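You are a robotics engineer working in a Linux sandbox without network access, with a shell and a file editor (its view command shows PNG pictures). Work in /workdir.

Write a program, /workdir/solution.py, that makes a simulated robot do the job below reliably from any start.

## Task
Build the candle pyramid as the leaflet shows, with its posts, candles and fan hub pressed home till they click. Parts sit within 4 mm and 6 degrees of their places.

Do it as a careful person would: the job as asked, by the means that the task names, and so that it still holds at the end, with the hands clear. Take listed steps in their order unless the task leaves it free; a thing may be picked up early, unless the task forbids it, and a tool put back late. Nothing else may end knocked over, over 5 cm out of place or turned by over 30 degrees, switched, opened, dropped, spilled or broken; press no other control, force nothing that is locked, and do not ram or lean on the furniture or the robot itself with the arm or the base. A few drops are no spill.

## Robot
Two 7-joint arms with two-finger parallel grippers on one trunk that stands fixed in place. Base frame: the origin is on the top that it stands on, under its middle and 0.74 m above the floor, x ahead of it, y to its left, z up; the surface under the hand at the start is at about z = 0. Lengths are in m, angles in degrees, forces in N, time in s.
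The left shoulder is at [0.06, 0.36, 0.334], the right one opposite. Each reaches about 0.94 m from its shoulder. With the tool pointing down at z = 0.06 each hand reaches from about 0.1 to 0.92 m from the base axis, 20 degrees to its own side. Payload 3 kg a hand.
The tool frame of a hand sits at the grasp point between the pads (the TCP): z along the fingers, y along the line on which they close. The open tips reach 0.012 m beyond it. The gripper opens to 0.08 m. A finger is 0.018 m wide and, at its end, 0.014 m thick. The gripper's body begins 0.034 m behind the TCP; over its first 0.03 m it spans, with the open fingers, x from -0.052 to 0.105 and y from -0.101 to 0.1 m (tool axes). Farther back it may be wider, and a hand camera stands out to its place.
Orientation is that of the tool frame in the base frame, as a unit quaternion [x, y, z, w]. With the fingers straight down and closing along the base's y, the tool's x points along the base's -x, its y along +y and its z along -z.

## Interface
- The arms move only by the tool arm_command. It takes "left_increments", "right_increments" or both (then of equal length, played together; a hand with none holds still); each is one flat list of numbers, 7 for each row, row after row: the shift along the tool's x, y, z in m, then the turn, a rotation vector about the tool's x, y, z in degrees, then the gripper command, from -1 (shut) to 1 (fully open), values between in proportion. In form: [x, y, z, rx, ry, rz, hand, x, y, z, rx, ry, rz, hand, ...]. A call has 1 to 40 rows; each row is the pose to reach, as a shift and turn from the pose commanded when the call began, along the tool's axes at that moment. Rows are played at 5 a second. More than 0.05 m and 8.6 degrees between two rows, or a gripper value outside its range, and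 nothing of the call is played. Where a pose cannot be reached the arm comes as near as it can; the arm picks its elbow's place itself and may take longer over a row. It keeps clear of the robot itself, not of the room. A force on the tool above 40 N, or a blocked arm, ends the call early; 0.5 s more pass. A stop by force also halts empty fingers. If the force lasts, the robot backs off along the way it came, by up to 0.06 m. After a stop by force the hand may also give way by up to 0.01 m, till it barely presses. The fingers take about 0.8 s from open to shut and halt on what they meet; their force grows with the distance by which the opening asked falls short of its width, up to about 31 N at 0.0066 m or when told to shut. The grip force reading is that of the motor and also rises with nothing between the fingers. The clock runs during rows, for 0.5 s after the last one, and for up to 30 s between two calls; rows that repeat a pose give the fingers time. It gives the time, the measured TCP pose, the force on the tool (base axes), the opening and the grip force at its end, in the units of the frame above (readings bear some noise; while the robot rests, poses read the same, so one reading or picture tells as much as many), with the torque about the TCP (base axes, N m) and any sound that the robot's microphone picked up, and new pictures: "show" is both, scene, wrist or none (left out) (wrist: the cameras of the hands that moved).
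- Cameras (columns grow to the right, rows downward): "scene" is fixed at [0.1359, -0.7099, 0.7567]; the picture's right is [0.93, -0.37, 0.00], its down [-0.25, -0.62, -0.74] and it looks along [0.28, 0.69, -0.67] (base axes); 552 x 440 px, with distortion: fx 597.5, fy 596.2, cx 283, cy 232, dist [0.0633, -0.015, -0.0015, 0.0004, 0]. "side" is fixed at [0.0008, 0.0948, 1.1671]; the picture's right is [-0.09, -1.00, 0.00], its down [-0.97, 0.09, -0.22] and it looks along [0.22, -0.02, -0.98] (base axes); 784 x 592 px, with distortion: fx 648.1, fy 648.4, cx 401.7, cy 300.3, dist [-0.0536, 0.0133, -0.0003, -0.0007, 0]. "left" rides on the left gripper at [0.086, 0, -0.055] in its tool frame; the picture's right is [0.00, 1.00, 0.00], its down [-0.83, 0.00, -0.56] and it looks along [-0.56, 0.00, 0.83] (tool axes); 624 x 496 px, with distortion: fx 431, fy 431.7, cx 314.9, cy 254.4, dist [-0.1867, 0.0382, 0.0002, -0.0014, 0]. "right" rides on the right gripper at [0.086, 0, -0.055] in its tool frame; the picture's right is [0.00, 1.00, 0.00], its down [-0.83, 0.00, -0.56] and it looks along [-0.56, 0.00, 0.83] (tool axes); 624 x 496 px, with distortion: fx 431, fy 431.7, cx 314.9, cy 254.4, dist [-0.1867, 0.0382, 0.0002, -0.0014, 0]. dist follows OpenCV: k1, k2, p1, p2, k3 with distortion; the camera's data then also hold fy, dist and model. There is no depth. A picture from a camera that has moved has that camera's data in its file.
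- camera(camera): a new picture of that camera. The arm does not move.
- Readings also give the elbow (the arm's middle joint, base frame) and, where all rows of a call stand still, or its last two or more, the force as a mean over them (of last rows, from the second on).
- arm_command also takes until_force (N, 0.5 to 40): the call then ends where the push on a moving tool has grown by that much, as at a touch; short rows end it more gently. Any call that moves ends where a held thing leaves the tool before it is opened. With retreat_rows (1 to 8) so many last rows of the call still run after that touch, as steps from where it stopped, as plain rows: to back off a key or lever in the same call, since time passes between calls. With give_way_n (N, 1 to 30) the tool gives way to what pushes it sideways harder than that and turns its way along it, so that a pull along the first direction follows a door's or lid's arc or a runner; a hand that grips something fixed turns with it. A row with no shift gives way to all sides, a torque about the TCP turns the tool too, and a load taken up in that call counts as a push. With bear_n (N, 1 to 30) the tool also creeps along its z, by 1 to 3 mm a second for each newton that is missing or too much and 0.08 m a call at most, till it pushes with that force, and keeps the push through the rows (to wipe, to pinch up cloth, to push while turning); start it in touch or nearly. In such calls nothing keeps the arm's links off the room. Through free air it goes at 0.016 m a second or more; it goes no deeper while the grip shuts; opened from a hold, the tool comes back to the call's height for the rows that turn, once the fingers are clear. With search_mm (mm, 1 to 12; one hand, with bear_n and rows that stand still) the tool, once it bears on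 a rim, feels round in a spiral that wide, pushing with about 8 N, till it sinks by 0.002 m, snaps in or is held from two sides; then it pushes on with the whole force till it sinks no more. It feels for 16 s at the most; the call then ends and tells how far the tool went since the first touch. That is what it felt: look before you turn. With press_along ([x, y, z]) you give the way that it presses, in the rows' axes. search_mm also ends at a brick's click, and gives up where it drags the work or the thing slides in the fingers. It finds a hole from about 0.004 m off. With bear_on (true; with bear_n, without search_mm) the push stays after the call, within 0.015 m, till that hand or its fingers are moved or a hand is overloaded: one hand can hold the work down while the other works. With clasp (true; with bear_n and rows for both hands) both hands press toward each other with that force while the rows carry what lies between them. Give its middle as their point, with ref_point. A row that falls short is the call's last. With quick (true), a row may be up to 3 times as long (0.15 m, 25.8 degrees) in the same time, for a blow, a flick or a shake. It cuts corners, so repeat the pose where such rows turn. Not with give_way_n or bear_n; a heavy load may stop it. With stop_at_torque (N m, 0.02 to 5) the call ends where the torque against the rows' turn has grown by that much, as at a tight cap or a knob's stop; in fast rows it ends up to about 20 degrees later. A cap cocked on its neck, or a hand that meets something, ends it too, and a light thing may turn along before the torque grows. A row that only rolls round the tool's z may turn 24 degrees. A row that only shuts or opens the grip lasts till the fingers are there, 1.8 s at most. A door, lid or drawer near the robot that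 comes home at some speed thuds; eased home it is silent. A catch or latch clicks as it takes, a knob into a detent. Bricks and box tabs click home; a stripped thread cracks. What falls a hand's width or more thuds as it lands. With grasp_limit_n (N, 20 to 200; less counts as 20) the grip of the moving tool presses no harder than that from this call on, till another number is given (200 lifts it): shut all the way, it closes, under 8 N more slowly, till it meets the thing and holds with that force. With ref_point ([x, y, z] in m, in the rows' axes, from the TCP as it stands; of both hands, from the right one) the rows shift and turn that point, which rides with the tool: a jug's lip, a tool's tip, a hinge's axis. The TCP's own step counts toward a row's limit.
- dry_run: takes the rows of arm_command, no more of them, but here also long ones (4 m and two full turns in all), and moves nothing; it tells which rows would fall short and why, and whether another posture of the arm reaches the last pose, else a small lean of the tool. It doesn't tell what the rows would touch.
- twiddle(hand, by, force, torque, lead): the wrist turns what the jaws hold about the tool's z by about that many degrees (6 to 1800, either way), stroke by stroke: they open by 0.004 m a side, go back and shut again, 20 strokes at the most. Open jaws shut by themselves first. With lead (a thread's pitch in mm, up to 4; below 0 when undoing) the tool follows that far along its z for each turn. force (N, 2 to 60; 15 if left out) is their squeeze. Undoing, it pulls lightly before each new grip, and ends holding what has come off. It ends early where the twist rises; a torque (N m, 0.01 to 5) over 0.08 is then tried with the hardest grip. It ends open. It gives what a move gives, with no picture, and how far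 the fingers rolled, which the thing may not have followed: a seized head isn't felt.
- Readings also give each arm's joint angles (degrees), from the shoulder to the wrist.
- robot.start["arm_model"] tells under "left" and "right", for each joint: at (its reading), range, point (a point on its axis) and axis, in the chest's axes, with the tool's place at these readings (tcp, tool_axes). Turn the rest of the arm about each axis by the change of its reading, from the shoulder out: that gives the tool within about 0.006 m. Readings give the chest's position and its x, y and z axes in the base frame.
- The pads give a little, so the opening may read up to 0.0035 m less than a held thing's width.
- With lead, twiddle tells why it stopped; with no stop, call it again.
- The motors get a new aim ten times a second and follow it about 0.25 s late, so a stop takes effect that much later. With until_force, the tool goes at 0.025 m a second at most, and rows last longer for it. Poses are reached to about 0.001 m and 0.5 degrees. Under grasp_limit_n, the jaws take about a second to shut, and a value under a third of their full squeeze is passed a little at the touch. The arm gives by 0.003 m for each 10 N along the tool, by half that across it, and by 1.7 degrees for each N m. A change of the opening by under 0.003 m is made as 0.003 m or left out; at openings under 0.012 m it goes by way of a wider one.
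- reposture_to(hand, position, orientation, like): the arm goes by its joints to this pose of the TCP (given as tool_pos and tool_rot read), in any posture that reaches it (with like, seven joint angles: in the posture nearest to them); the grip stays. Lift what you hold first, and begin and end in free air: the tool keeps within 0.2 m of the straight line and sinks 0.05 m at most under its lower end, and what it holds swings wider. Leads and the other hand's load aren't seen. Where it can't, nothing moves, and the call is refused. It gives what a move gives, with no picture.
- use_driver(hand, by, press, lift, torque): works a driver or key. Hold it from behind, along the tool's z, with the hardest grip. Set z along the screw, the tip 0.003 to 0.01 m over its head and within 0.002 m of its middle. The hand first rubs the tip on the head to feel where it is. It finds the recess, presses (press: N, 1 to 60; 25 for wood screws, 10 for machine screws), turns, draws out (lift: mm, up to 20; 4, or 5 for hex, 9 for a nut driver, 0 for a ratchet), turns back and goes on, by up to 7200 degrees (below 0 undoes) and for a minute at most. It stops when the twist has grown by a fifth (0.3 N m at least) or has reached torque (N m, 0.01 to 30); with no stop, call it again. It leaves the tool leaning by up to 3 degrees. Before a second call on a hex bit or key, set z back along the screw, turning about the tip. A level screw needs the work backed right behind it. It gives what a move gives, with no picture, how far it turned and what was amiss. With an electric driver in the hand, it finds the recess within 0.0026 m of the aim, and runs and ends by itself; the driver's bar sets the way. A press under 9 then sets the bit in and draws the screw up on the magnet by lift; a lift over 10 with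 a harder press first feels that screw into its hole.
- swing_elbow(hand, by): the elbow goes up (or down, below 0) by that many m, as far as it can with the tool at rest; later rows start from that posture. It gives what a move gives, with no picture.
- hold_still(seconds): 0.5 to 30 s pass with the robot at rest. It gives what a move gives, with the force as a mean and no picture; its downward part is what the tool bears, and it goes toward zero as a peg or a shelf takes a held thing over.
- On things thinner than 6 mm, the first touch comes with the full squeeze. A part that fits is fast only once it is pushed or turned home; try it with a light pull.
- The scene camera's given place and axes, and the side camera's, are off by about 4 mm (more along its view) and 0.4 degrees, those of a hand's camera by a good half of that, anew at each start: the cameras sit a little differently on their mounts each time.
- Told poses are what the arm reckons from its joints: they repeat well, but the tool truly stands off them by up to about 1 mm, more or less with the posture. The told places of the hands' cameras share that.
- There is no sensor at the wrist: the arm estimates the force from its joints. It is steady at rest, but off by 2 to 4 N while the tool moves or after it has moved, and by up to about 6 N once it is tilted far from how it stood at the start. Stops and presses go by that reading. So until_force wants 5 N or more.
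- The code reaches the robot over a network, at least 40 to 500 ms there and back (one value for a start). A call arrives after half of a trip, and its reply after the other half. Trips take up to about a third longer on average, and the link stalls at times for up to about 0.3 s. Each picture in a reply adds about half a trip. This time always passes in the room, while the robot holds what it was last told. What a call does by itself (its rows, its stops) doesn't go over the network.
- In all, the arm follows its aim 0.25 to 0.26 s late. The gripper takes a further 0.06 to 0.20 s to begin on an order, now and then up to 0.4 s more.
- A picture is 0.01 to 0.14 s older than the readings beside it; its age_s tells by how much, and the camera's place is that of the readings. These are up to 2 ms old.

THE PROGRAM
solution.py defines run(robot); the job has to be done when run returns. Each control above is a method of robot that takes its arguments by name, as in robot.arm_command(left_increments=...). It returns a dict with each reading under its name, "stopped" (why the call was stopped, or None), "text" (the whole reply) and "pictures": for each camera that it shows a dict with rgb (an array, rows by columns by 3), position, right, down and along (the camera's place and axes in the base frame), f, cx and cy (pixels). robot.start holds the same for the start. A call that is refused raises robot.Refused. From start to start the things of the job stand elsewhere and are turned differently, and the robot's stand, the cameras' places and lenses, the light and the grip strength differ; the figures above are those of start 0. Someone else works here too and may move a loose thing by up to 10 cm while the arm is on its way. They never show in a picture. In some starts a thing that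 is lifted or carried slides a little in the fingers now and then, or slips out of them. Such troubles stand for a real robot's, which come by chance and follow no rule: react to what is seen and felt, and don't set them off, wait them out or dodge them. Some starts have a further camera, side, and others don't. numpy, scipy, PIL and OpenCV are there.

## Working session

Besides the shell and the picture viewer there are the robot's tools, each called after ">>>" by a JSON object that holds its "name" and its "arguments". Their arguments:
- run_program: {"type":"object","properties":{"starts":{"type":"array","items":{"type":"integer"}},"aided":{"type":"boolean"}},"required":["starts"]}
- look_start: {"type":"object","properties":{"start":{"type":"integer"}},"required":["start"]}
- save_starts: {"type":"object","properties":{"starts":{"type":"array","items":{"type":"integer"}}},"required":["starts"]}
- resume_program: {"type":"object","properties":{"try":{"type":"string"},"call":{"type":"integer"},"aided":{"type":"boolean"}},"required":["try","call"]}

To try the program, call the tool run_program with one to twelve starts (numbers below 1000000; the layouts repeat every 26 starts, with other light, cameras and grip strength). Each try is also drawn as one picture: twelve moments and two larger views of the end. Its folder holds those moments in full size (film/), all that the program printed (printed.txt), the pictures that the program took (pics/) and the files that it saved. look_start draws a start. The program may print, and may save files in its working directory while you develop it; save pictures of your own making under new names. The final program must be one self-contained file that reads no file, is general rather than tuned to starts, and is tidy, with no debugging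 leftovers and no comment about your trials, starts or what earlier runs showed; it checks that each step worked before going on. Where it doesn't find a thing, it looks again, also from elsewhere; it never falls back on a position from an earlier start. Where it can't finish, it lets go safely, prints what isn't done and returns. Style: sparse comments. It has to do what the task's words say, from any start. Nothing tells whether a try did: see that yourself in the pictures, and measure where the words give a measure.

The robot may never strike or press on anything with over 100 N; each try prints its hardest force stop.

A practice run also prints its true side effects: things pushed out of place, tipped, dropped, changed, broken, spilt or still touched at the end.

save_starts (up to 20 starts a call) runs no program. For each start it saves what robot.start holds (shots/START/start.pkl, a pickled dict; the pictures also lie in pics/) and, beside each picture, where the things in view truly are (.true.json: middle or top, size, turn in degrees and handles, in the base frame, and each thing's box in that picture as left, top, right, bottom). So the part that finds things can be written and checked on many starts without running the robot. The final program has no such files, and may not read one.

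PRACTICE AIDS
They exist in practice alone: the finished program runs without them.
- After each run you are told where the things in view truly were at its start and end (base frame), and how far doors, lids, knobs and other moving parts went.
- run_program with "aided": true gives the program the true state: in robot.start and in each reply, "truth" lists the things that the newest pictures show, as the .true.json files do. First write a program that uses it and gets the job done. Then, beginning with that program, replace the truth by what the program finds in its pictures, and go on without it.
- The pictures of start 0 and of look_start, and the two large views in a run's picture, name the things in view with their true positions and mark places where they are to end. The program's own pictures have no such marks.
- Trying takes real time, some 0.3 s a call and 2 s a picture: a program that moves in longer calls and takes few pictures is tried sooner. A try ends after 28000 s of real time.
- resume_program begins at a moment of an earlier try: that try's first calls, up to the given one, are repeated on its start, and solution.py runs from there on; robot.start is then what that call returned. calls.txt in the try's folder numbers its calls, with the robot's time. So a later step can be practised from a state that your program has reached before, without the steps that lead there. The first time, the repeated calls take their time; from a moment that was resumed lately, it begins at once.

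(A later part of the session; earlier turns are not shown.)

```bash
cd /workdir && cat src/g_arm.py src/j_see.py
```

```text
# ---------------------------------------------------------------- moving an arm

WIDE = 0.08
PARKED = np.radians([-50, -25, 0, 125, 0, 80, -20])
SWEEP = np.array([0.6, 0.6, 0.5, 0.5, 0.3, 0.3, 0.15])  # how far a radian of each joint moves the hand


def floats(values):
    return [float(value) for value in np.ravel(values)]


def shortest_way(nodes, clear):
    """The shortest chain of clear legs from the first posture to the second, by way of any of the others."""
    lengths = norm((np.array(nodes)[:, None] - nodes) * SWEEP) + 0.15 * (1 - np.eye(len(nodes)))
    queue, reached = [(0.0, 0.0, [0])], set()
    while queue:
        _, length, way = heapq.heappop(queue)
        if way[-1] in reached or len(way) > 1 and not clear(nodes[way[-2]], nodes[way[-1]]):
            continue
        if way[-1] == 1:
            return [nodes[k] for k in way[1:]]
        reached.add(way[-1])
        for k, total in enumerate(length + lengths[way[-1]]):
            heapq.heappush(queue, (total + lengths[k, 1], total, [*way, k]))
    return None


class Arm:
    def __init__(self, room, hand):
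        self.room, self.hand, self.side = room, hand, 1 if hand == "left" else -1
        self.chain, self.lens = Chain(room.reply, hand), Lens()
        self.aim, self.opening = self.measured, WIDE
        self.load, self.hold, self.anchor, self.hold_seen = None, None, None, False
        self.errand, self.failures, self.clicked, self.base_views = None, 0, False, []

    @property
    def other(self):
        return self.room.arms[self is self.room.arms[0]]

    def reading(self, name):
        return np.array(self.room.reply[f"{self.hand}_{name}"], float)

    @property
    def measured(self):
        return rigid(Rotation.from_quat(self.reading("tool_rot")).as_matrix(), self.reading("tool_pos"))

    @property
    def joints(self):
        return np.radians(self.reading("joint angles"))

    @property
    def width(self):
        return float(self.reading("gripper_width"))

    @property
    def fingers(self):
        return fingers_shape(round(self.width / MM))

    def body(self, joints):
        """The arm and its hand as balls: x, y, z and radius."""
        return np.c_[self.chain.balls(joints), self.chain.radii]

    def snap(self):
        shot = Shot(self.room.robot.camera(camera=self.hand)["pictures"][self.hand], self.lens)
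        shot.blockers = [(self.fingers, shot.tool), (self.other.fingers, self.other.measured)]
        shot.balls = np.r_[self.body(self.joints)[self.chain.links <= 4], self.other.body(self.other.joints)]
        return shot

    def note(self, reply, pose):
        """Takes in the reply to a move; tells whether the move ran to its end."""
        self.room.reply, stopped = reply, reply["stopped"]
        self.clicked |= any(sound in str(reply.get("heard")) for sound in ("snap", "click"))
        self.aim = self.measured if stopped else pose
        if thing := self.load:
            thing.pose = self.measured @ self.hold
            if "left the tool" in str(stopped):
                self.room.reply = self.room.robot.hold_still(seconds=1)
            if self.width < MM:
                self.load = None
                raise thing.missed("slipped out of the fingers")
        return not stopped

    def play(self, poses, **options):
        """Sends one row for each pose; tells whether all of them were played."""
        twists = np.array([to_twist(inv(self.aim) @ pose) for pose in poses])
        rows = np.c_[twists[:, :3], np.degrees(twists[:, 3:]), np.full(len(poses), 2 * self.opening / WIDE - 1)]
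        return self.note(self.room.robot.arm_command(**{f"{self.hand}_increments": floats(rows)}, **options), poses[-1])

    def glide(self, *goals, speed=0.15, rest=0, **options):
        """Moves along straight lines through the goals; tells whether the tool got there."""
        poses = []
        for start, goal in zip((self.aim, *goals), goals):
            distance, angle = apart(start, goal)
            count = int(max(distance / speed * 5, angle / 7)) + 1
            poses += [start @ from_twist(to_twist(inv(start) @ goal) * k / count) for k in range(1, count + 1)]
        poses += poses[-1:] * rest
        return all(self.play(poses[k:k + 40], **options) for k in range(0, len(poses), 40)) and self.arrived()

    def rise_to(self, height, speed=0.06):
        self.glide(shift(z=height - self.aim[2, 3]) @ self.aim, speed=speed)

    def arrived(self):
        distance, angle = apart(self.aim, self.measured)
        if distance < 0.012 and angle < 3:
            return True
        self.aim = self.measured
        return False

    def grip(self, opening):
        self.opening = opening
        self.play([self.aim])
        return self.width

    def gap(self, obstacles, joints):
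        """The room left round arm, hand and load in each of the postures."""
        gaps = obstacles.link_gaps(joints)
        for k, pose in enumerate(self.chain.tool(joints)):
            gaps[k] = min(gaps[k], *obstacles.hand_gaps(pose, self.width))
            if self.load:
                gaps[k] = min(gaps[k], obstacles.load_gap(self.load.shape, pose @ self.hold))
        return gaps

    def route(self, goal):
        """Postures that lead to the goal, as far clear of everything as can be had; None if there are none."""
        obstacles, ends, rng = Obstacles(self), np.array([self.joints, goal]), np.random.default_rng(0)
        end_gaps, end_poses = self.gap(obstacles, ends), self.chain.tool(ends)
        end_gaps = np.minimum(0.7 * end_gaps, end_gaps - MM)
        nodes = [*ends] + [np.r_[q[0], np.radians([-15, 0, 105, 0, 80]), q[6]] for q in (*ends, ends.mean(0))]
        for end, pose in zip(ends, end_poses):
            away = [shift(z=lift) @ pose for lift in (0.04, 0.1, 0.2, 0.3)] + [pose @ shift(z=-0.07)]
            nodes += [node for step in away if (node := self.chain.nearest(step, end)) is not None]

        def clear(a, b):
            path = np.linspace(a, b, 3 + int(np.abs(a - b) @ SWEEP / (0.008 + margin)))
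            leads = norm(self.chain.tool(path)[:, None, :3, 3] - end_poses[:, :3, 3])
            wanted = np.minimum(end_gaps + 5 * margin * leads, margin).min(1)
            return all(self.gap(obstacles, path[k:k + 1])[0] > wanted[k] for k in rng.permutation(len(path)))

        for margin in (0.022, 0.012, 0.006):
            if route := shortest_way(nodes, clear):
                return route
            scattered = rng.choice(nodes, 120) + rng.normal(size=(120, 7)) * rng.uniform(0.05, 0.5, (120, 1))
            scattered = scattered[np.isfinite(self.chain.strain(scattered))]
            nodes += list(scattered[self.gap(obstacles, scattered) > 0.02][:30])
        return None

    def reposture(self, pose, joints):
        reply = self.room.robot.reposture_to(hand=self.hand, position=floats(pose[:3, 3]), like=floats(np.degrees(joints)),
                                             orientation=floats(Rotation.from_matrix(pose[:3, :3]).as_quat()))
        return self.note(reply, pose) and self.arrived()

    def swing(self, pose, joints, splits=3):
        """Moves the joints straight to a posture, in legs short enough for the tool to stay near a straight line."""
        path = np.linspace(self.joints, joints, 9)
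        way = self.chain.tool(path)
        places = way[:, :3, 3]
        astray, sag = norm(places - np.linspace(*places[::8], 9)).max(), places[::8, 2].min() - places[:, 2].min()
        if astray < 0.15 and sag < 0.03:
            with contextlib.suppress(self.room.robot.Refused):
                return self.reposture(pose, joints)
        if splits:
            return self.swing(way[4], path[4], splits - 1) and self.swing(pose, joints, splits - 1)
        return self.glide(way[4], pose)

    def travel(self, pose, joints=None):
        """Takes the tool to a pose through free air, in the posture nearest to the given one."""
        goal = self.chain.nearest(pose, self.joints if joints is None else joints)
        route = goal is not None and self.route(goal)
        if not route:
            raise Setback(f"the {self.hand} arm found no way to {pose[:3, 3].round(2)}")
        for target, node in zip([*map(self.chain.tool, route[:-1]), pose], route):
            before = self.aim, self.joints
            if not self.swing(target, node):
                self.swing(*before)
                raise Setback(f"the {self.hand} arm was held up on its way to {pose[:3, 3].round(2)}")

    def park(self):
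        if norm(self.chain.tool(PARKED)[:3, 3] - self.measured[:3, 3]) > 0.03:
            self.travel(self.chain.tool(PARKED), PARKED)

    def vantages(self, target, distance, slants=(0, 20, 35), unlike=(), rolled=False, thing=None):
        """Tool poses and postures from which the camera sees a point past the load, the handy ones first."""
        cameras = shift(*target) @ np.array([turn("ZYZ", (heading, 180 + slant, roll)) for slant in slants
                                             for heading in range(0, 360, 45 if slant else 360)
                                             for roll in range(0, 360, 30)])
        cameras = cameras @ shift(z=-distance) @ turn("XY", (-5, 24 * bool(self.load)))
        poses, sights, obstacles = cameras @ inv(MOUNT), unit(cameras[:, :3, 3] - target), Obstacles(self)
        postures = self.chain.postures(poses, 10)
        costs = self.chain.strain(postures) + 0.15 * np.nan_to_num(norm(postures - self.joints))
        costs += 2 * (1 - sights[:, 2:])
        for shot in unlike:
            costs += 3 * np.exp(-(norm(sights - unit(shot.eye - target)) / 0.4) ** 2)[:, None]
            costs += rolled * 0.6 * (cameras[:, :3, 0] @ shot.pose[:3, 0])[:, None]
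        others = [other for other in self.room.things if not (other.rides_on(thing) or other is self.load)]
        near, obscured = target + level(circle(0.025, 6), 0), []
        for k in np.argsort(costs.min(1))[:np.isfinite(costs.min(1)).sum()]:
            joints, eye = postures[k, costs[k].argmin()], cameras[k][:3, 3]
            hidden = shaded(np.r_[self.body(joints)[self.chain.links <= 4], obstacles.other], eye, near)
            for other in others:
                hidden |= other.shape.hides(apply(inv(other.pose), eye), apply(inv(other.pose), near + 0.02 * sights[k]), 0)
            if hidden.mean() < 0.8 and self.gap(obstacles, joints[None])[0] > 0.024:
                if hidden.mean() < 0.4:
                    yield poses[k], joints
                else:
                    obscured.append((poses[k], joints))
        yield from obscured

    def look_at(self, target, distance, **options):
        for pose, joints in itertools.islice(self.vantages(np.array(target), distance, **options), 4):
            with contextlib.suppress(Setback):
                self.travel(pose, joints)
                return self.snap()
        return None


# ---------------------------------------------------------------- keeping track of things

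def refit(room, thing, shots, spread, starts=None, reaches=(24, 8), least=0.3, alone=False):
    """Fits a thing, with all that is plugged into it, from each of the starts; keeps the best pose if it is good."""
    shape, blockers = room.compound(thing), room.blockers(thing)
    if alone:
        shape, blockers = thing.shape, [(other.shape, other.pose) for other in room.things if other is not thing]
    fits = [fit(shape, start, shots, spread, shift(*start[:3, 3]) if thing.seat else None, reaches, blockers)
            for start in ([thing.pose] if starts is None else starts)]
    best = max(fits, key=lambda found: found.quality + 30 * min(apply(found.pose, shape.corners)[:, 2].min() + 2 * MM, 0))
    if best.quality > least:
        room.move(thing, best.pose)
    return best.quality > least


def views_of(room, point, distance, thing, count=2, **options):
    shots = []
    for arm in sorted(nearest_arms(room, point), key=lambda arm: bool(arm.load)):
        if len(shots) < count:
            arm.other.park()
        while len(shots) < count and (shot := arm.look_at(point, distance, unlike=shots, thing=thing, **options)):
            shots.append(shot)
    return shots


def inspect(room, thing):
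    """Takes a close look at a thing; tells whether it is where it was thought to be."""
    standing = thing.kind in ("post", "candle") and abs(thing.pose[2, 2]) > 0.8
    shots = views_of(room, thing.middle, 0.12 + 1.7 * room.compound(thing).radius, thing,
                     slants=(35, 50) if standing else (0, 20, 35))
    if standing and thing.seat and thing.seat.kind == "rack":
        return refit(room, thing, shots, leeway(1.5, 0.7, 3, 1), leanings(righted(thing.pose, UP * 0.006)), least=0.27)
    starts = [thing.pose @ twin for twin in (np.eye(4), *TWINS.get(thing.kind, ()))]
    return refit(room, thing, shots, leeway(4, 3, 5, 4), starts, least=0.33 if thing.kind == "post" else 0.38)


def check_there(room, thing, shot):
    """Makes sure that a part still is where the hand is about to take it, and measures it once more."""
    if thing.seat and not refit(room, thing.seat, [shot], leeway(2.5, 0.7, 0.15, 1), least=0.25):
        raise thing.seat.missed()
    aloft = any(arm.load for arm in room.arms)
    spread = leeway(0.7, 0.2, 1, 1) if thing.seat else leeway(1.5, 1.5, 1, 1) if aloft else leeway(2, 0.7, 0.5, 1.5)
    if not refit(room, thing, [shot], spread, least=0.26 if thing.kind == "post" else 0.35):
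        raise thing.missed()


def strays(room, kind, shots, spot):
    """Poses in which the pictures show a part that has come to rest on or against other things."""
    shape, known = SHAPES[kind], room.blockers(None)
    fits = [fit(shape, pose, shots, leeway(3, 3, 7, 7), None, (14, 6), known)
            for pose in stray_guesses(shape, shots, known, spot)[:30]]
    fits = sorted((found for found in fits if found.quality > 0.38), key=lambda found: -found.evidence)
    return [(found.pose, None) for found in fits[:1]]


def find_again(room, thing):
    """Looks for a lost thing where it was, then round that spot, then over the whole table."""
    if thing.middle[2] > 0 and inspect(room, thing):
        return note_found(thing)
    spot, shots = thing.middle * (1, 1, 0), []
    table = [np.array([x, y * side, 0]) for targets in SURVEYS for side in (1, -1) for x, y in targets]
    for target in [spot, *sorted(table, key=lambda point: norm(point - spot))]:
        views = views_of(room, target, 0.42, thing, 2 if shots else 4)
        shots = shots[-4:] + views
        known, room.things = room.things, [other for other in room.things if not other.rides_on(thing)]
        found = list(sightings(room, thing.kind, shots, Chart(shots, room.blockers(None), 4 * MM)))[:2] if views else []
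        found += strays(room, thing.kind, views, target) if thing.kind in PARTS and len(views) > 1 else []
        room.things = known
        for pose, thing.seat in found:
            room.move(thing, pose)
            if inspect(room, thing):
                return note_found(thing)
    thing.searches += 1
    raise Setback(f"the {thing.kind} is nowhere to be seen")


def note_found(thing):
    thing.lost, thing.searches, thing.done = False, 0, thing.done and seated(thing)
    if not seated(thing, 0.008, 22):
        thing.seat = None


def seated(thing, distance=0.003, tilt=6):
    """Whether a part stands in one of its seat's holes."""
    if not thing.seat:
        return False
    slots = PARTS[thing.kind].slots if thing.seat.kind == PARTS[thing.kind].seat else STORES[thing.kind][1]
    local = inv(thing.seat.pose) @ thing.pose
    return tilt_of(local) < tilt and min(apart(local, slot)[0] for slot in slots) < distance


def check_hold(arm, shot):
    """Measures how the load sits in the fingers."""
    thing, before = arm.load, arm.hold
    pads, blockers = shot.tool @ shift(z=3 * MM), arm.room.blockers(thing)
    spread = np.r_[0.8 * MM, 0.5 * MM, 2 * MM, np.radians([1.5, 4, 1])]

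    def fit_from(pose, looser=1):
        return fit(thing.shape, pose, [shot], spread * (looser, 1, 1, 1, 1, 1), pads, (24, 8), blockers)

    best = fit_from(shot.tool @ arm.anchor)
    slid = [fit_from(pads @ shift(z=slide) @ turn("y", pitch) @ inv(pads) @ shot.tool @ before, 2.5)
            for slide in (-0.005, 0, 0.005, 0.01) for pitch in (-22, -11, 0, 11, 22)]
    slid = fit_from(max(slid, key=lambda found: found.evidence).pose, 2.5)
    if slid.quality > 1.12 * best.quality and slid.evidence > best.evidence + 7:
        best, arm.anchor = slid, inv(shot.tool) @ slid.pose
    arm.hold_seen = best.quality > 0.28
    if arm.hold_seen:
        arm.hold, thing.pose = inv(shot.tool) @ best.pose, best.pose


def has_slid(arm, hold):
    return np.greater(apart(inv(hold), inv(arm.hold)), (0.004, 5)).any()


def extent_in(shot, room, thing):
    """How much of a thing's outline a picture can show."""
    others = [(other.shape, other.pose) for other in room.things if other is not thing]
    return outline(thing.shape, thing.pose, shot, others)[3].sum()


def glance(arm, thing):
    shot = arm.look_at(thing.middle, 0.14 + 1.7 * thing.shape.radius, thing=thing)
    return [shot] if shot else []


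def levelled(pose, height):
    return shift(z=height - pose[2, 3]) @ righted(pose)


def check_seat(room, seat, shots):
    """Measures where a seat stands; for the hub, which spins freely, also how it is turned."""
    stand = next(thing for thing in room.things if thing.seat is None and seat.rides_on(thing))
    if seat.kind == "hub":
        spun = [levelled(seat.pose, HUB_HEIGHT) @ turn("z", yaw) for yaw in range(0, 360, 12)]
        found = any(refit(room, seat, shots, leeway(1.5, 0.7, 0.3, 4), starts, least=0.27) for starts in (spun[:1], spun))
        refit(room, seat, shots, leeway(1.5, 0.7, 0.3, 3), [levelled(seat.pose, HUB_HEIGHT)], (8,), 0.35, alone=True)
    else:
        found = refit(room, stand, shots, leeway(2.5, 0.7, 0.1, 1.5), [levelled(stand.pose, 0)])
    if not found:
        raise stand.missed()


def check_fitted(room, thing, shots):
    """Makes sure that a part is seen standing in its place."""
    check_seat(room, thing.seat, shots)
    nominal = thing.pose
    if not refit(room, thing, shots, leeway(0.5, 1, 1, 2), least=0.25) or not seated(thing):
        raise thing.missed("is not in its place")
    if thing.kind == "turntable":  # it leans in its bearing until the bridge sets it upright
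        thing.pose = nominal


def review(room):
    """Looks at the finished fan, whose vanes only rest in their holes."""
    hub = room.the("hub")
    shots = views_of(room, hub.middle, 0.3, hub)
    for vane in room.all("vane"):
        check_fitted(room, vane, shots)
```

```bash
cd /workdir && cat src/f_room.py src/e_chain.py src/h_survey.py
```

```text
# ---------------------------------------------------------------- what is where

TALLEST = 0.28  # the height that the arms keep over whatever has not been seen or made out


@dataclass(eq=False)
class Thing:
    kind: str
    pose: np.ndarray
    seat: "Thing" = None
    done: bool = False
    lost: bool = False
    searches: int = 0  # how often in a row it has been looked for in vain
    tried: list = field(default_factory=list)  # tool poses in which it has been taken or put

    @property
    def shape(self):
        return SHAPES[self.kind]

    @property
    def skin(self):
        return apply(self.pose, self.shape.skin)

    @property
    def middle(self):
        return apply(self.pose, self.shape.middle)

    def rides_on(self, other):
        return self is other or self.seat is not None and self.seat.rides_on(other)

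    def missed(self, how="is not where it was"):
        self.lost = True
        return Setback(f"the {self.kind} {how}")


def box_gaps(points, opening, radii=0.0):
    """The distance from each of the hand's boxes to the nearest of some points given in the tool's frame."""
    boxes, (x, y, z) = hand_boxes(opening).T[..., None] * MM, points.T
    dx, dy, dz = (np.maximum(low - v, v - high) for low, high, v in zip(boxes[::2], boxes[1::2], (x, np.abs(y), z)))
    outside = np.sqrt(np.maximum(dx, 0) ** 2 + np.maximum(dy, 0) ** 2 + np.maximum(dz, 0) ** 2)
    return (outside + np.minimum(np.maximum(np.maximum(dx, dy), dz), 0) - radii).min(1, initial=0.025)


class Obstacles:
    """Everything that one arm has to keep clear of, as points and balls."""

    def __init__(self, arm, without=(), other_joints=None):
        room, other, self.chain = arm.room, arm.other, arm.chain
        joints = other.joints if other_joints is None else other_joints
        self.floor, self.other = room.floor, other.body(joints)
        points = [thing.skin for thing in room.things if thing not in (*without, arm.load)]
        points = np.vstack([*points, room.fence, apply(other.chain.tool(joints), other.fingers.skin)])
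        self.tree = cKDTree(points)
        self.near = lru_cache(None)(lambda x, y: points[norm(points[:, :2] - (x / 10, y / 10)) < 0.28].T.copy())
        self.balls = np.r_[self.other, arm.body(arm.joints)[self.chain.links == 0]]

    def hand_gaps(self, pose, opening):
        """The room left round the fingers and round the rest of the hand."""
        heights = hand_boxes(opening).reshape(-1, 3, 2) * MM * np.c_[[pose[2, 0], -abs(pose[2, 1]), pose[2, 2]]]
        gaps = pose[2, 3] + heights.min(2).sum(1) - self.floor
        if gaps.min() > -0.003:
            x, y, z = local = pose[:3, :3].T @ (self.near(*(pose[:2, 3] * 10).round()) - pose[:3, 3:])
            points = local[:, (np.abs(x - 0.03) < 0.11) & (np.abs(y) < 0.126) & (np.abs(z + 0.074) < 0.111)].T
            gaps = np.min([gaps, box_gaps(points, opening),
                           box_gaps(apply(inv(pose), self.balls[:, :3]), opening, self.balls[:, 3])], axis=0)
        return gaps[:2].min(), gaps[2:].min()

    def load_gap(self, shape, pose):
        points = apply(pose, shape.skin[::3])
        return min(self.tree.query(points, distance_upper_bound=0.035)[0].min(), points[:, 2].min() - self.floor)

    def link_gaps(self, joints):
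        """The room left round the arm's links, for any number of postures."""
        balls, radii, links = self.chain.balls(joints), self.chain.radii, self.chain.links
        outer, inner = balls[:, links >= 3], balls[:, None, links <= 1]
        things = np.minimum(self.tree.query(outer, distance_upper_bound=0.11)[0], outer[..., 2] - self.floor)
        robot = np.minimum((norm(outer[:, :, None] - self.other[:, :3]) - self.other[:, 3]).min(-1),
                           (norm(outer[:, :, None] - inner) - radii[links <= 1]).min(-1)) - BERTH
        return (np.where(links[links >= 3] == 7, robot, np.minimum(robot, things)) - radii[links >= 3]).min(-1)


class Room:
    def __init__(self, robot):
        self.robot, self.reply = robot, robot.start
        self.things, self.floor, self.fence, self.bare = [Thing("mast", np.eye(4))], TALLEST, *np.zeros((2, 0, 3))
        self.arms = [Arm(self, hand) for hand in HANDS]

    def all(self, *kinds):
        return [thing for thing in self.things if thing.kind in kinds]

    def the(self, kind):
        return next(iter(self.all(kind)), None)

    def move(self, thing, pose):
        """Notes a new pose of a thing and of all that is plugged into it."""
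        for child in self.things:
            if child.seat is thing:
                self.move(child, pose @ inv(thing.pose) @ child.pose)
        thing.pose = pose

    def family(self, thing):
        """A thing and all that is plugged into it, except for what spins freely."""
        children = [child for child in self.things if thing and child.seat is thing and child.kind != "turntable"]
        return [thing] + [member for child in children for member in self.family(child)]

    def blockers(self, thing):
        family = self.family(thing)
        return [(other.shape, other.pose) for other in self.things if other not in family]

    def compound(self, thing):
        """The shape of a thing's family, in the thing's frame."""
        family, shape = self.family(thing), Shape()
        if len(family) == 1:
            return thing.shape
        for member in family:
            shape.join(member.shape, inv(thing.pose) @ member.pose)
        return shape


# ---------------------------------------------------------------- arm geometry

def crossing(axis):
    x, y, z = axis
    return np.array([(0, -z, y), (z, 0, -x), (-y, x, 0)])


def spin(axis, angles):
    cross, angles = crossing(axis), np.asarray(angles)[..., None, None]
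    return np.eye(3) + np.sin(angles) * cross + (1 - np.cos(angles)) * (cross @ cross)


def times(matrices, vectors):
    return (matrices @ vectors[..., None])[..., 0]


def angle_about(axis, u, v):
    return np.arctan2(dot(u, v @ crossing(axis)), dot(u, v) - (u @ axis) * (v @ axis))


def angles_for(axis, u, v, product):
    """The two turns of u about the axis that give it this dot product with v; NaN where there are none."""
    with np.errstate(invalid="ignore", divide="ignore"):
        half = np.arccos((product - (u @ axis) * (v @ axis)) / norm(u @ crossing(axis)) / norm(v @ crossing(axis)))
    return angle_about(axis, u, v)[..., None] + half[..., None] * (1, -1)


class Chain:
    """Kinematics of a seven-joint arm whose joints 1 to 3 meet at the shoulder and 5 and 6 at the wrist."""

    def __init__(self, start, hand):
        model, chest = start["arm_model"][hand], rigid(np.transpose(start["chest axes"]), start["chest position"])
        self.zero, self.limits = np.radians(model["at"]), np.radians(model["range"])
        self.limits[3, 0], self.limits[5, 1] = np.radians([14, 138])  # neither stretched out nor folded on the forearm
        self.points, self.axes = apply(chest, model["point"]), unit(model["axis"] @ chest[:3, :3].T)
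        self.tcp = chest @ rigid(Rotation.from_matrix(np.transpose(model["tool_axes"])).as_matrix(), model["tcp"])
        _, shoulder, upper, elbow, wrist, _, head = self.points
        across, hinge, forward = *self.axes[[1, 3]], self.tcp[:3, 2]
        inward = self.axes[5] * (-1 if hand == "left" else 1)
        forearm = wrist + self.axes[4] * (self.axes[4] @ (elbow - wrist))
        foot = shoulder * (1, 1, 0)
        balls = [(0, foot + (x, y, 0.03), 0.068) for x in (0, -0.09) for y in (-0.03, 0.03)]
        balls += [(0, foot + (0, 0, z), 0.064) for z in (0.09, 0.14, 0.19, 0.25)]
        balls += [(1, shoulder + k * across, 0.062) for k in (-0.07, 0, 0.07)]
        balls += [(2, shoulder + k * (upper - shoulder), 0.065) for k in (0.3, 0.55, 0.8)]
        balls += [(3, elbow + k * hinge, 0.06) for k in (-0.05, 0.05)]
        balls += [(4, forearm + k * (wrist - forearm), 0.06) for k in (0.15, 0.35, 0.5)]
        balls += [(5, forearm + k * (wrist - forearm) + 0.09 * k * inward, 0.05) for k in (0.55, 0.7, 0.85)]
        balls += [(5, wrist + k * inward, 0.055) for k in (0, 0.04, 0.08)]
        balls += [(6, head + (k + (wrist - head) @ forward) * forward, 0.05) for k in (-0.015, 0.025, 0.06)]
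        balls += [(7, apply(self.tcp, ball[:3]), ball[3]) for ball in PALM]
        self.links, self.centres, self.radii = map(np.array, zip(*balls))

    def frames(self, joints):
        frames = [np.broadcast_to(np.eye(4), (*joints.shape[:-1], 4, 4))]
        for axis, point, angle in zip(self.axes, self.points, np.moveaxis(joints - self.zero, -1, 0)):
            step = frames[0].copy()
            step[..., :3, :3] = spin(axis, angle)
            step[..., :3, 3] = point - step[..., :3, :3] @ point
            frames.append(frames[-1] @ step)
        return np.stack(frames, -3)

    def tool(self, joints):
        return self.frames(joints)[..., 7, :, :] @ self.tcp

    def balls(self, joints):
        frames = self.frames(joints)[..., self.links, :, :]
        return times(frames[..., :3, :3], self.centres) + frames[..., :3, 3]

    def postures(self, poses, step=6):
        """All postures for each pose, with the last joint taken in steps of so many degrees; NaN if out of reach."""
        a1, a2, a3, a4, a5, a6, a7 = self.axes
        _, shoulder, _, elbow, wrist, _, head = self.points
        motion = np.reshape(poses, (-1, 1, 4, 4)) @ inv(self.tcp)
        d7 = np.arange(*self.limits[6], np.radians(step)) - self.zero[6]
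        link = motion[..., :3, :3] @ spin(a7, -d7)
        back = shoulder - motion[..., :3, 3] - motion[..., :3, :3] @ head - link @ (wrist - head)
        u, v = wrist - elbow, shoulder - elbow
        d4 = angles_for(a4, u, v, (u @ u + v @ v - dot(back, back)) / 2)[..., 1]
        p, r = times(link.swapaxes(-1, -2), back), spin(a4, -d4) @ v - u
        d6 = angles_for(a6, p, a5, r @ a5)
        d5 = angle_about(a5, times(spin(a6, d6), p[:, :, None]), r[:, :, None])
        ball = link[:, :, None] @ spin(a6, -d6) @ spin(a5, -d5) @ spin(a4, -d4)[:, :, None]
        d2 = angles_for(a2, a3, a1, ball @ a3 @ a1)
        d1 = angle_about(a1, spin(a2, d2) @ a3, (ball @ a3)[..., None, :])
        d3 = angle_about(a3, (a1 @ ball)[..., None, :], a1 @ spin(a2, d2))
        joints = np.stack(np.broadcast_arrays(d1, d2, d3, d4[..., None, None], d5[..., None], d6[..., None],
                                              d7[:, None, None]), -1) + self.zero
        middle = self.limits.mean(1)
        joints = (joints - middle + np.pi) % (2 * np.pi) - np.pi + middle
        first = np.abs(joints[..., 0, 2:3]) < np.abs(joints[..., 1, 2:3])
        return np.where(first, joints[..., 0, :], joints[..., 1, :]).reshape(len(motion), -1, 7)

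    def strain(self, joints):
        """How awkward postures are; infinite beyond the joints' ranges."""
        spare = np.degrees(np.minimum(joints - self.limits[:, 0], self.limits[:, 1] - joints))
        cost = (joints - np.radians([0, 0, 0, 110, 0, 60, -20])) ** 2 @ (0.05, 0.03, 0.6, 0.05, 0.25, 0.12, 0.03)
        cost += (np.maximum(0, 1 - spare / 22) ** 2).sum(-1) * 2
        cost += (np.maximum(0, np.degrees(joints[..., :2]) - 45) ** 2).sum(-1) / 250
        return np.where(spare.min(-1) > 3, cost, np.inf)

    def nearest(self, pose, joints):
        """The easy posture for the pose that lies nearest to the given one, or None."""
        options = self.postures(pose, 1)[0]
        cost = np.nan_to_num(((options - joints) ** 2).sum(1)) + 0.3 * self.strain(options)
        return options[cost.argmin()] if np.isfinite(cost.min()) else None


# ---------------------------------------------------------------- finding the parts

WANTED = {"base": 1, "leaflet": 1, "rack": 1, "holder": 1, "turntable": 1, "bridge": 1, "hub": 1,
          "post": 3, "candle": 3, "vane": 6}
KIT_SPREAD = 0.66
SURVEYS = [[(0.58, 0.45), (0.3, 0.42), (0.27, 0.08), (0.62, 0.12)],
           [(0.45, 0.25), (0.45, 0.62), (0.2, 0.78), (0.6, 0.85), (0.78, 0.3), (0.45, 0.0)]]


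def showing(shots, point, count=4):
    """The shots that have the best view of a point."""
    def merit(shot):
        pixel = shot.project(point)
        return -norm(pixel - shot.size * (0.5, 0.42)) - 1000 * shaded(shot.balls, shot.eye, point[None])[0]
    return sorted((shot for shot in shots if shot.frames(shot.project(point), -40)), key=merit)[-count:]


def leanings(pose):
    """Poses of a part that stands loosely in a hole: upright, and leaning every way."""
    leans = [(0, 0)] + [(way, tilt) for tilt in (7, 15) for way in range(0, 360, 450 // tilt)]
    return [pose @ shift(z=0.006) @ turn("ZYZ", (way, tilt, -way)) @ shift(z=-0.006) for way, tilt in leans]


def stored_poses(room, kind):
    """The poses in which the rack or the holder keeps things of a kind, each with that seat."""
    store, slots = STORES[kind] if kind in ("post", "candle", "vane") else (None, [])
    return [(seat.pose @ slot @ turn("y", 2 * (kind == "vane")), seat) for seat in room.all(store) for slot in slots]


def plausible(room, kind, pose):
    """Whether a thing in this pose would be near enough to the base to belong to the kit, and clear of the others."""
    points, base = apply(pose, SHAPES[kind].skin[::7]), room.the("base")
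    if base and norm(points.mean(0) - base.middle) > KIT_SPREAD:
        return False
    others = cKDTree(np.vstack([thing.skin for thing in room.things]))
    return np.isfinite(others.query(points, distance_upper_bound=0.004)[0]).mean() < 0.3


def candle_share(rack, shots):
    """How much red shows where the rack holds its candles; its outline alone is the same both ways round."""
    candles = apply(rack, [slot[:3, 3] + UP * z for slot in STORES["candle"][1] for z in (0.025, 0.04, 0.055)])
    return np.mean([value_at(shot.paints, shot.project(candles), PAINTS.index("red")) for shot in shots])


def sightings(room, kind, shots, chart):
    """Poses and seats of things of a kind that the pictures show and the room doesn't know, the surest first."""
    shape, blockers, found = SHAPES[kind], room.blockers(None), []
    spread = {"leaflet": leeway(20, 2, 0.3, 5), "vane": leeway(5, 5, 6, 5), "turntable": leeway(4, 2, 2, 8)}.get(
        kind, leeway(4, 0.5, 0.2, 4))
    for pose, seat in stored_poses(room, kind):
        views = showing(shots, apply(pose, shape.middle))
        for k, start in enumerate(leanings(pose) if kind != "vane" and plausible(room, kind, pose) else [pose]):
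            result = fit(shape, start, views, leeway(1.2, 0.4, 3 if k else 0.5, 0.7), pose, (12, 6)[k == 0:], blockers)
            if result.quality > (0.12 + 0.15 * (k > 0) if kind == "post" else 0.36):
                found.append((result.quality + 0.25, result.pose if k else pose, seat))
            if result.quality > (0.27 if kind == "post" else 0.5):
                break
    guesses = chart.guesses(kind, RESTS[kind], 0.25) if len(found) < WANTED[kind] or room.floor == 0 else []
    for score, pose in guesses[:(9 if kind == "leaflet" else 2) + 2 * WANTED[kind]]:
        views = shots if kind == "leaflet" else showing(shots, apply(pose, shape.middle))
        result = fit(shape, pose, views, spread, reaches=(60, 20, 8) if kind == "leaflet" else (14, 6), blockers=blockers)
        if result.quality > {"leaflet": 0.28, "candle": 0.45}.get(kind, 0.36):
            for option in [result.pose] + [result.pose @ shift(0, 0.05) @ turn("z", 180)] * (kind == "rack"):
                score = candle_share(option, views) if kind == "rack" else score
                found.append((result.quality + 0.3 * score, option, None))
    found.sort(key=lambda entry: -entry[0])
    return ((pose, seat) for _, pose, seat in found if plausible(room, kind, pose))


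def search_all(room, shots):
    for kinds in (["base"], ["leaflet"], ["turntable", "bridge", "hub"], ["rack", "holder"], ["candle", "post", "vane"]):
        kinds = [kind for kind in kinds if len(room.all(kind)) < WANTED[kind]]
        if kinds and shots:
            chart = Chart(shots, room.blockers(None), (10 if kinds == ["leaflet"] else 4) * MM)
            for kind in kinds:
                count = WANTED[kind] - len(room.all(kind))
                for pose, seat in itertools.islice(sightings(room, kind, shots, chart), count):
                    room.things.append(Thing(kind, pose, seat))


def missing(room):
    return [kind for kind, count in WANTED.items() if len(room.all(kind)) < count]


def calibrate_on_base(arm, base, distance, count):
    for _ in range(count):
        shot = arm.look_at(base[:3, 3], distance, slants=(15, 30), unlike=arm.base_views[-3:], rolled=True,
                           thing=arm.room.the("base"))
        arm.base_views += [shot] if shot else []
    return calibrate(arm.lens, base, arm.base_views, arm.room.blockers(arm.room.the("base")))


def fence_off(room, shots):
    """Walls off all that is neither bare table nor close to the kit or to the arms' feet."""
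    grid = np.stack(np.meshgrid(np.arange(-0.2, 1.15, 0.007), np.arange(-1.3, 1.3, 0.007), [0.0]), -1)[:, :, 0]
    bare = np.zeros(grid.shape[:2], bool)
    for shot in shots:
        table = shot.paints[..., [PAINTS.index("table"), PAINTS.index("shade")]].sum(-1) * shot.open_view([])
        bare |= ndimage.uniform_filter(sample(table, shot.project(grid)), 3) > 0.6
    footprints = cKDTree(np.vstack([thing.skin[::5, :2] for thing in room.things]))
    free = bare | np.isfinite(footprints.query(grid[..., :2], distance_upper_bound=0.12)[0])
    for arm in room.arms:
        free |= norm(grid[..., :2] - arm.chain.points[1, :2]) < 0.25
    unknown = ndimage.binary_opening(~free, np.ones((9, 9)))
    rim = grid[unknown & ~ndimage.binary_erosion(unknown, border_value=1)]
    lid = grid[::6, ::6][unknown[::6, ::6]] + UP * TALLEST
    room.fence = np.vstack([lid] + [rim[k % 3::3] + UP * z for k, z in enumerate(np.linspace(0, TALLEST, 19))])
    room.floor, room.bare = 0.0, grid[::6, ::6][ndimage.binary_erosion(bare, iterations=2)[::6, ::6]]


def survey(room):
    """Looks over the table with both hand cameras, calibrates them on the base and finds all things."""
    shots, base = [], None
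    for arm in room.arms:
        arm.rise_to(max(0.42, arm.aim[2, 3]), speed=0.24)
    for targets in SURVEYS:
        for arm in room.arms:
            arm.other.park()
            views = [shot for x, y in targets if (shot := arm.look_at((x, y * arm.side, 0), 0.5, slants=(0, 12, 24)))]
            if views and arm.lens.table is None:
                arm.lens.learn_table(views)
            shots += views
        if base is None:
            base = next((pose for _, pose in Chart(shots, [], 4 * MM).guesses("base", RESTS["base"], 0.4)), None)
            for arm in room.arms[::-1] if base is not None else []:
                arm.other.park()
                arm.base_views = showing([shot for shot in shots if shot.lens is arm.lens], base[:3, 3], 2)
                known = len(arm.base_views)
                calibrate_on_base(arm, base, 0.47, 4 - known)
                shots += arm.base_views[known:]
        if base is not None:
            search_all(room, shots)
        if not missing(room):
            break
    base = room.the("base")
    if not base:
        raise Setback("the base is nowhere to be seen")
    fence_off(room, shots)
    for arm in room.arms:
        arm.other.park()
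        base.pose, arm.base_views = calibrate_on_base(arm, base.pose, 0.24, 4).pose, []
    for kind in PARTS:
        room.things += [Thing(kind, shift(z=-1) @ base.pose, lost=True) for _ in range(WANTED[kind] - len(room.all(kind)))]
```

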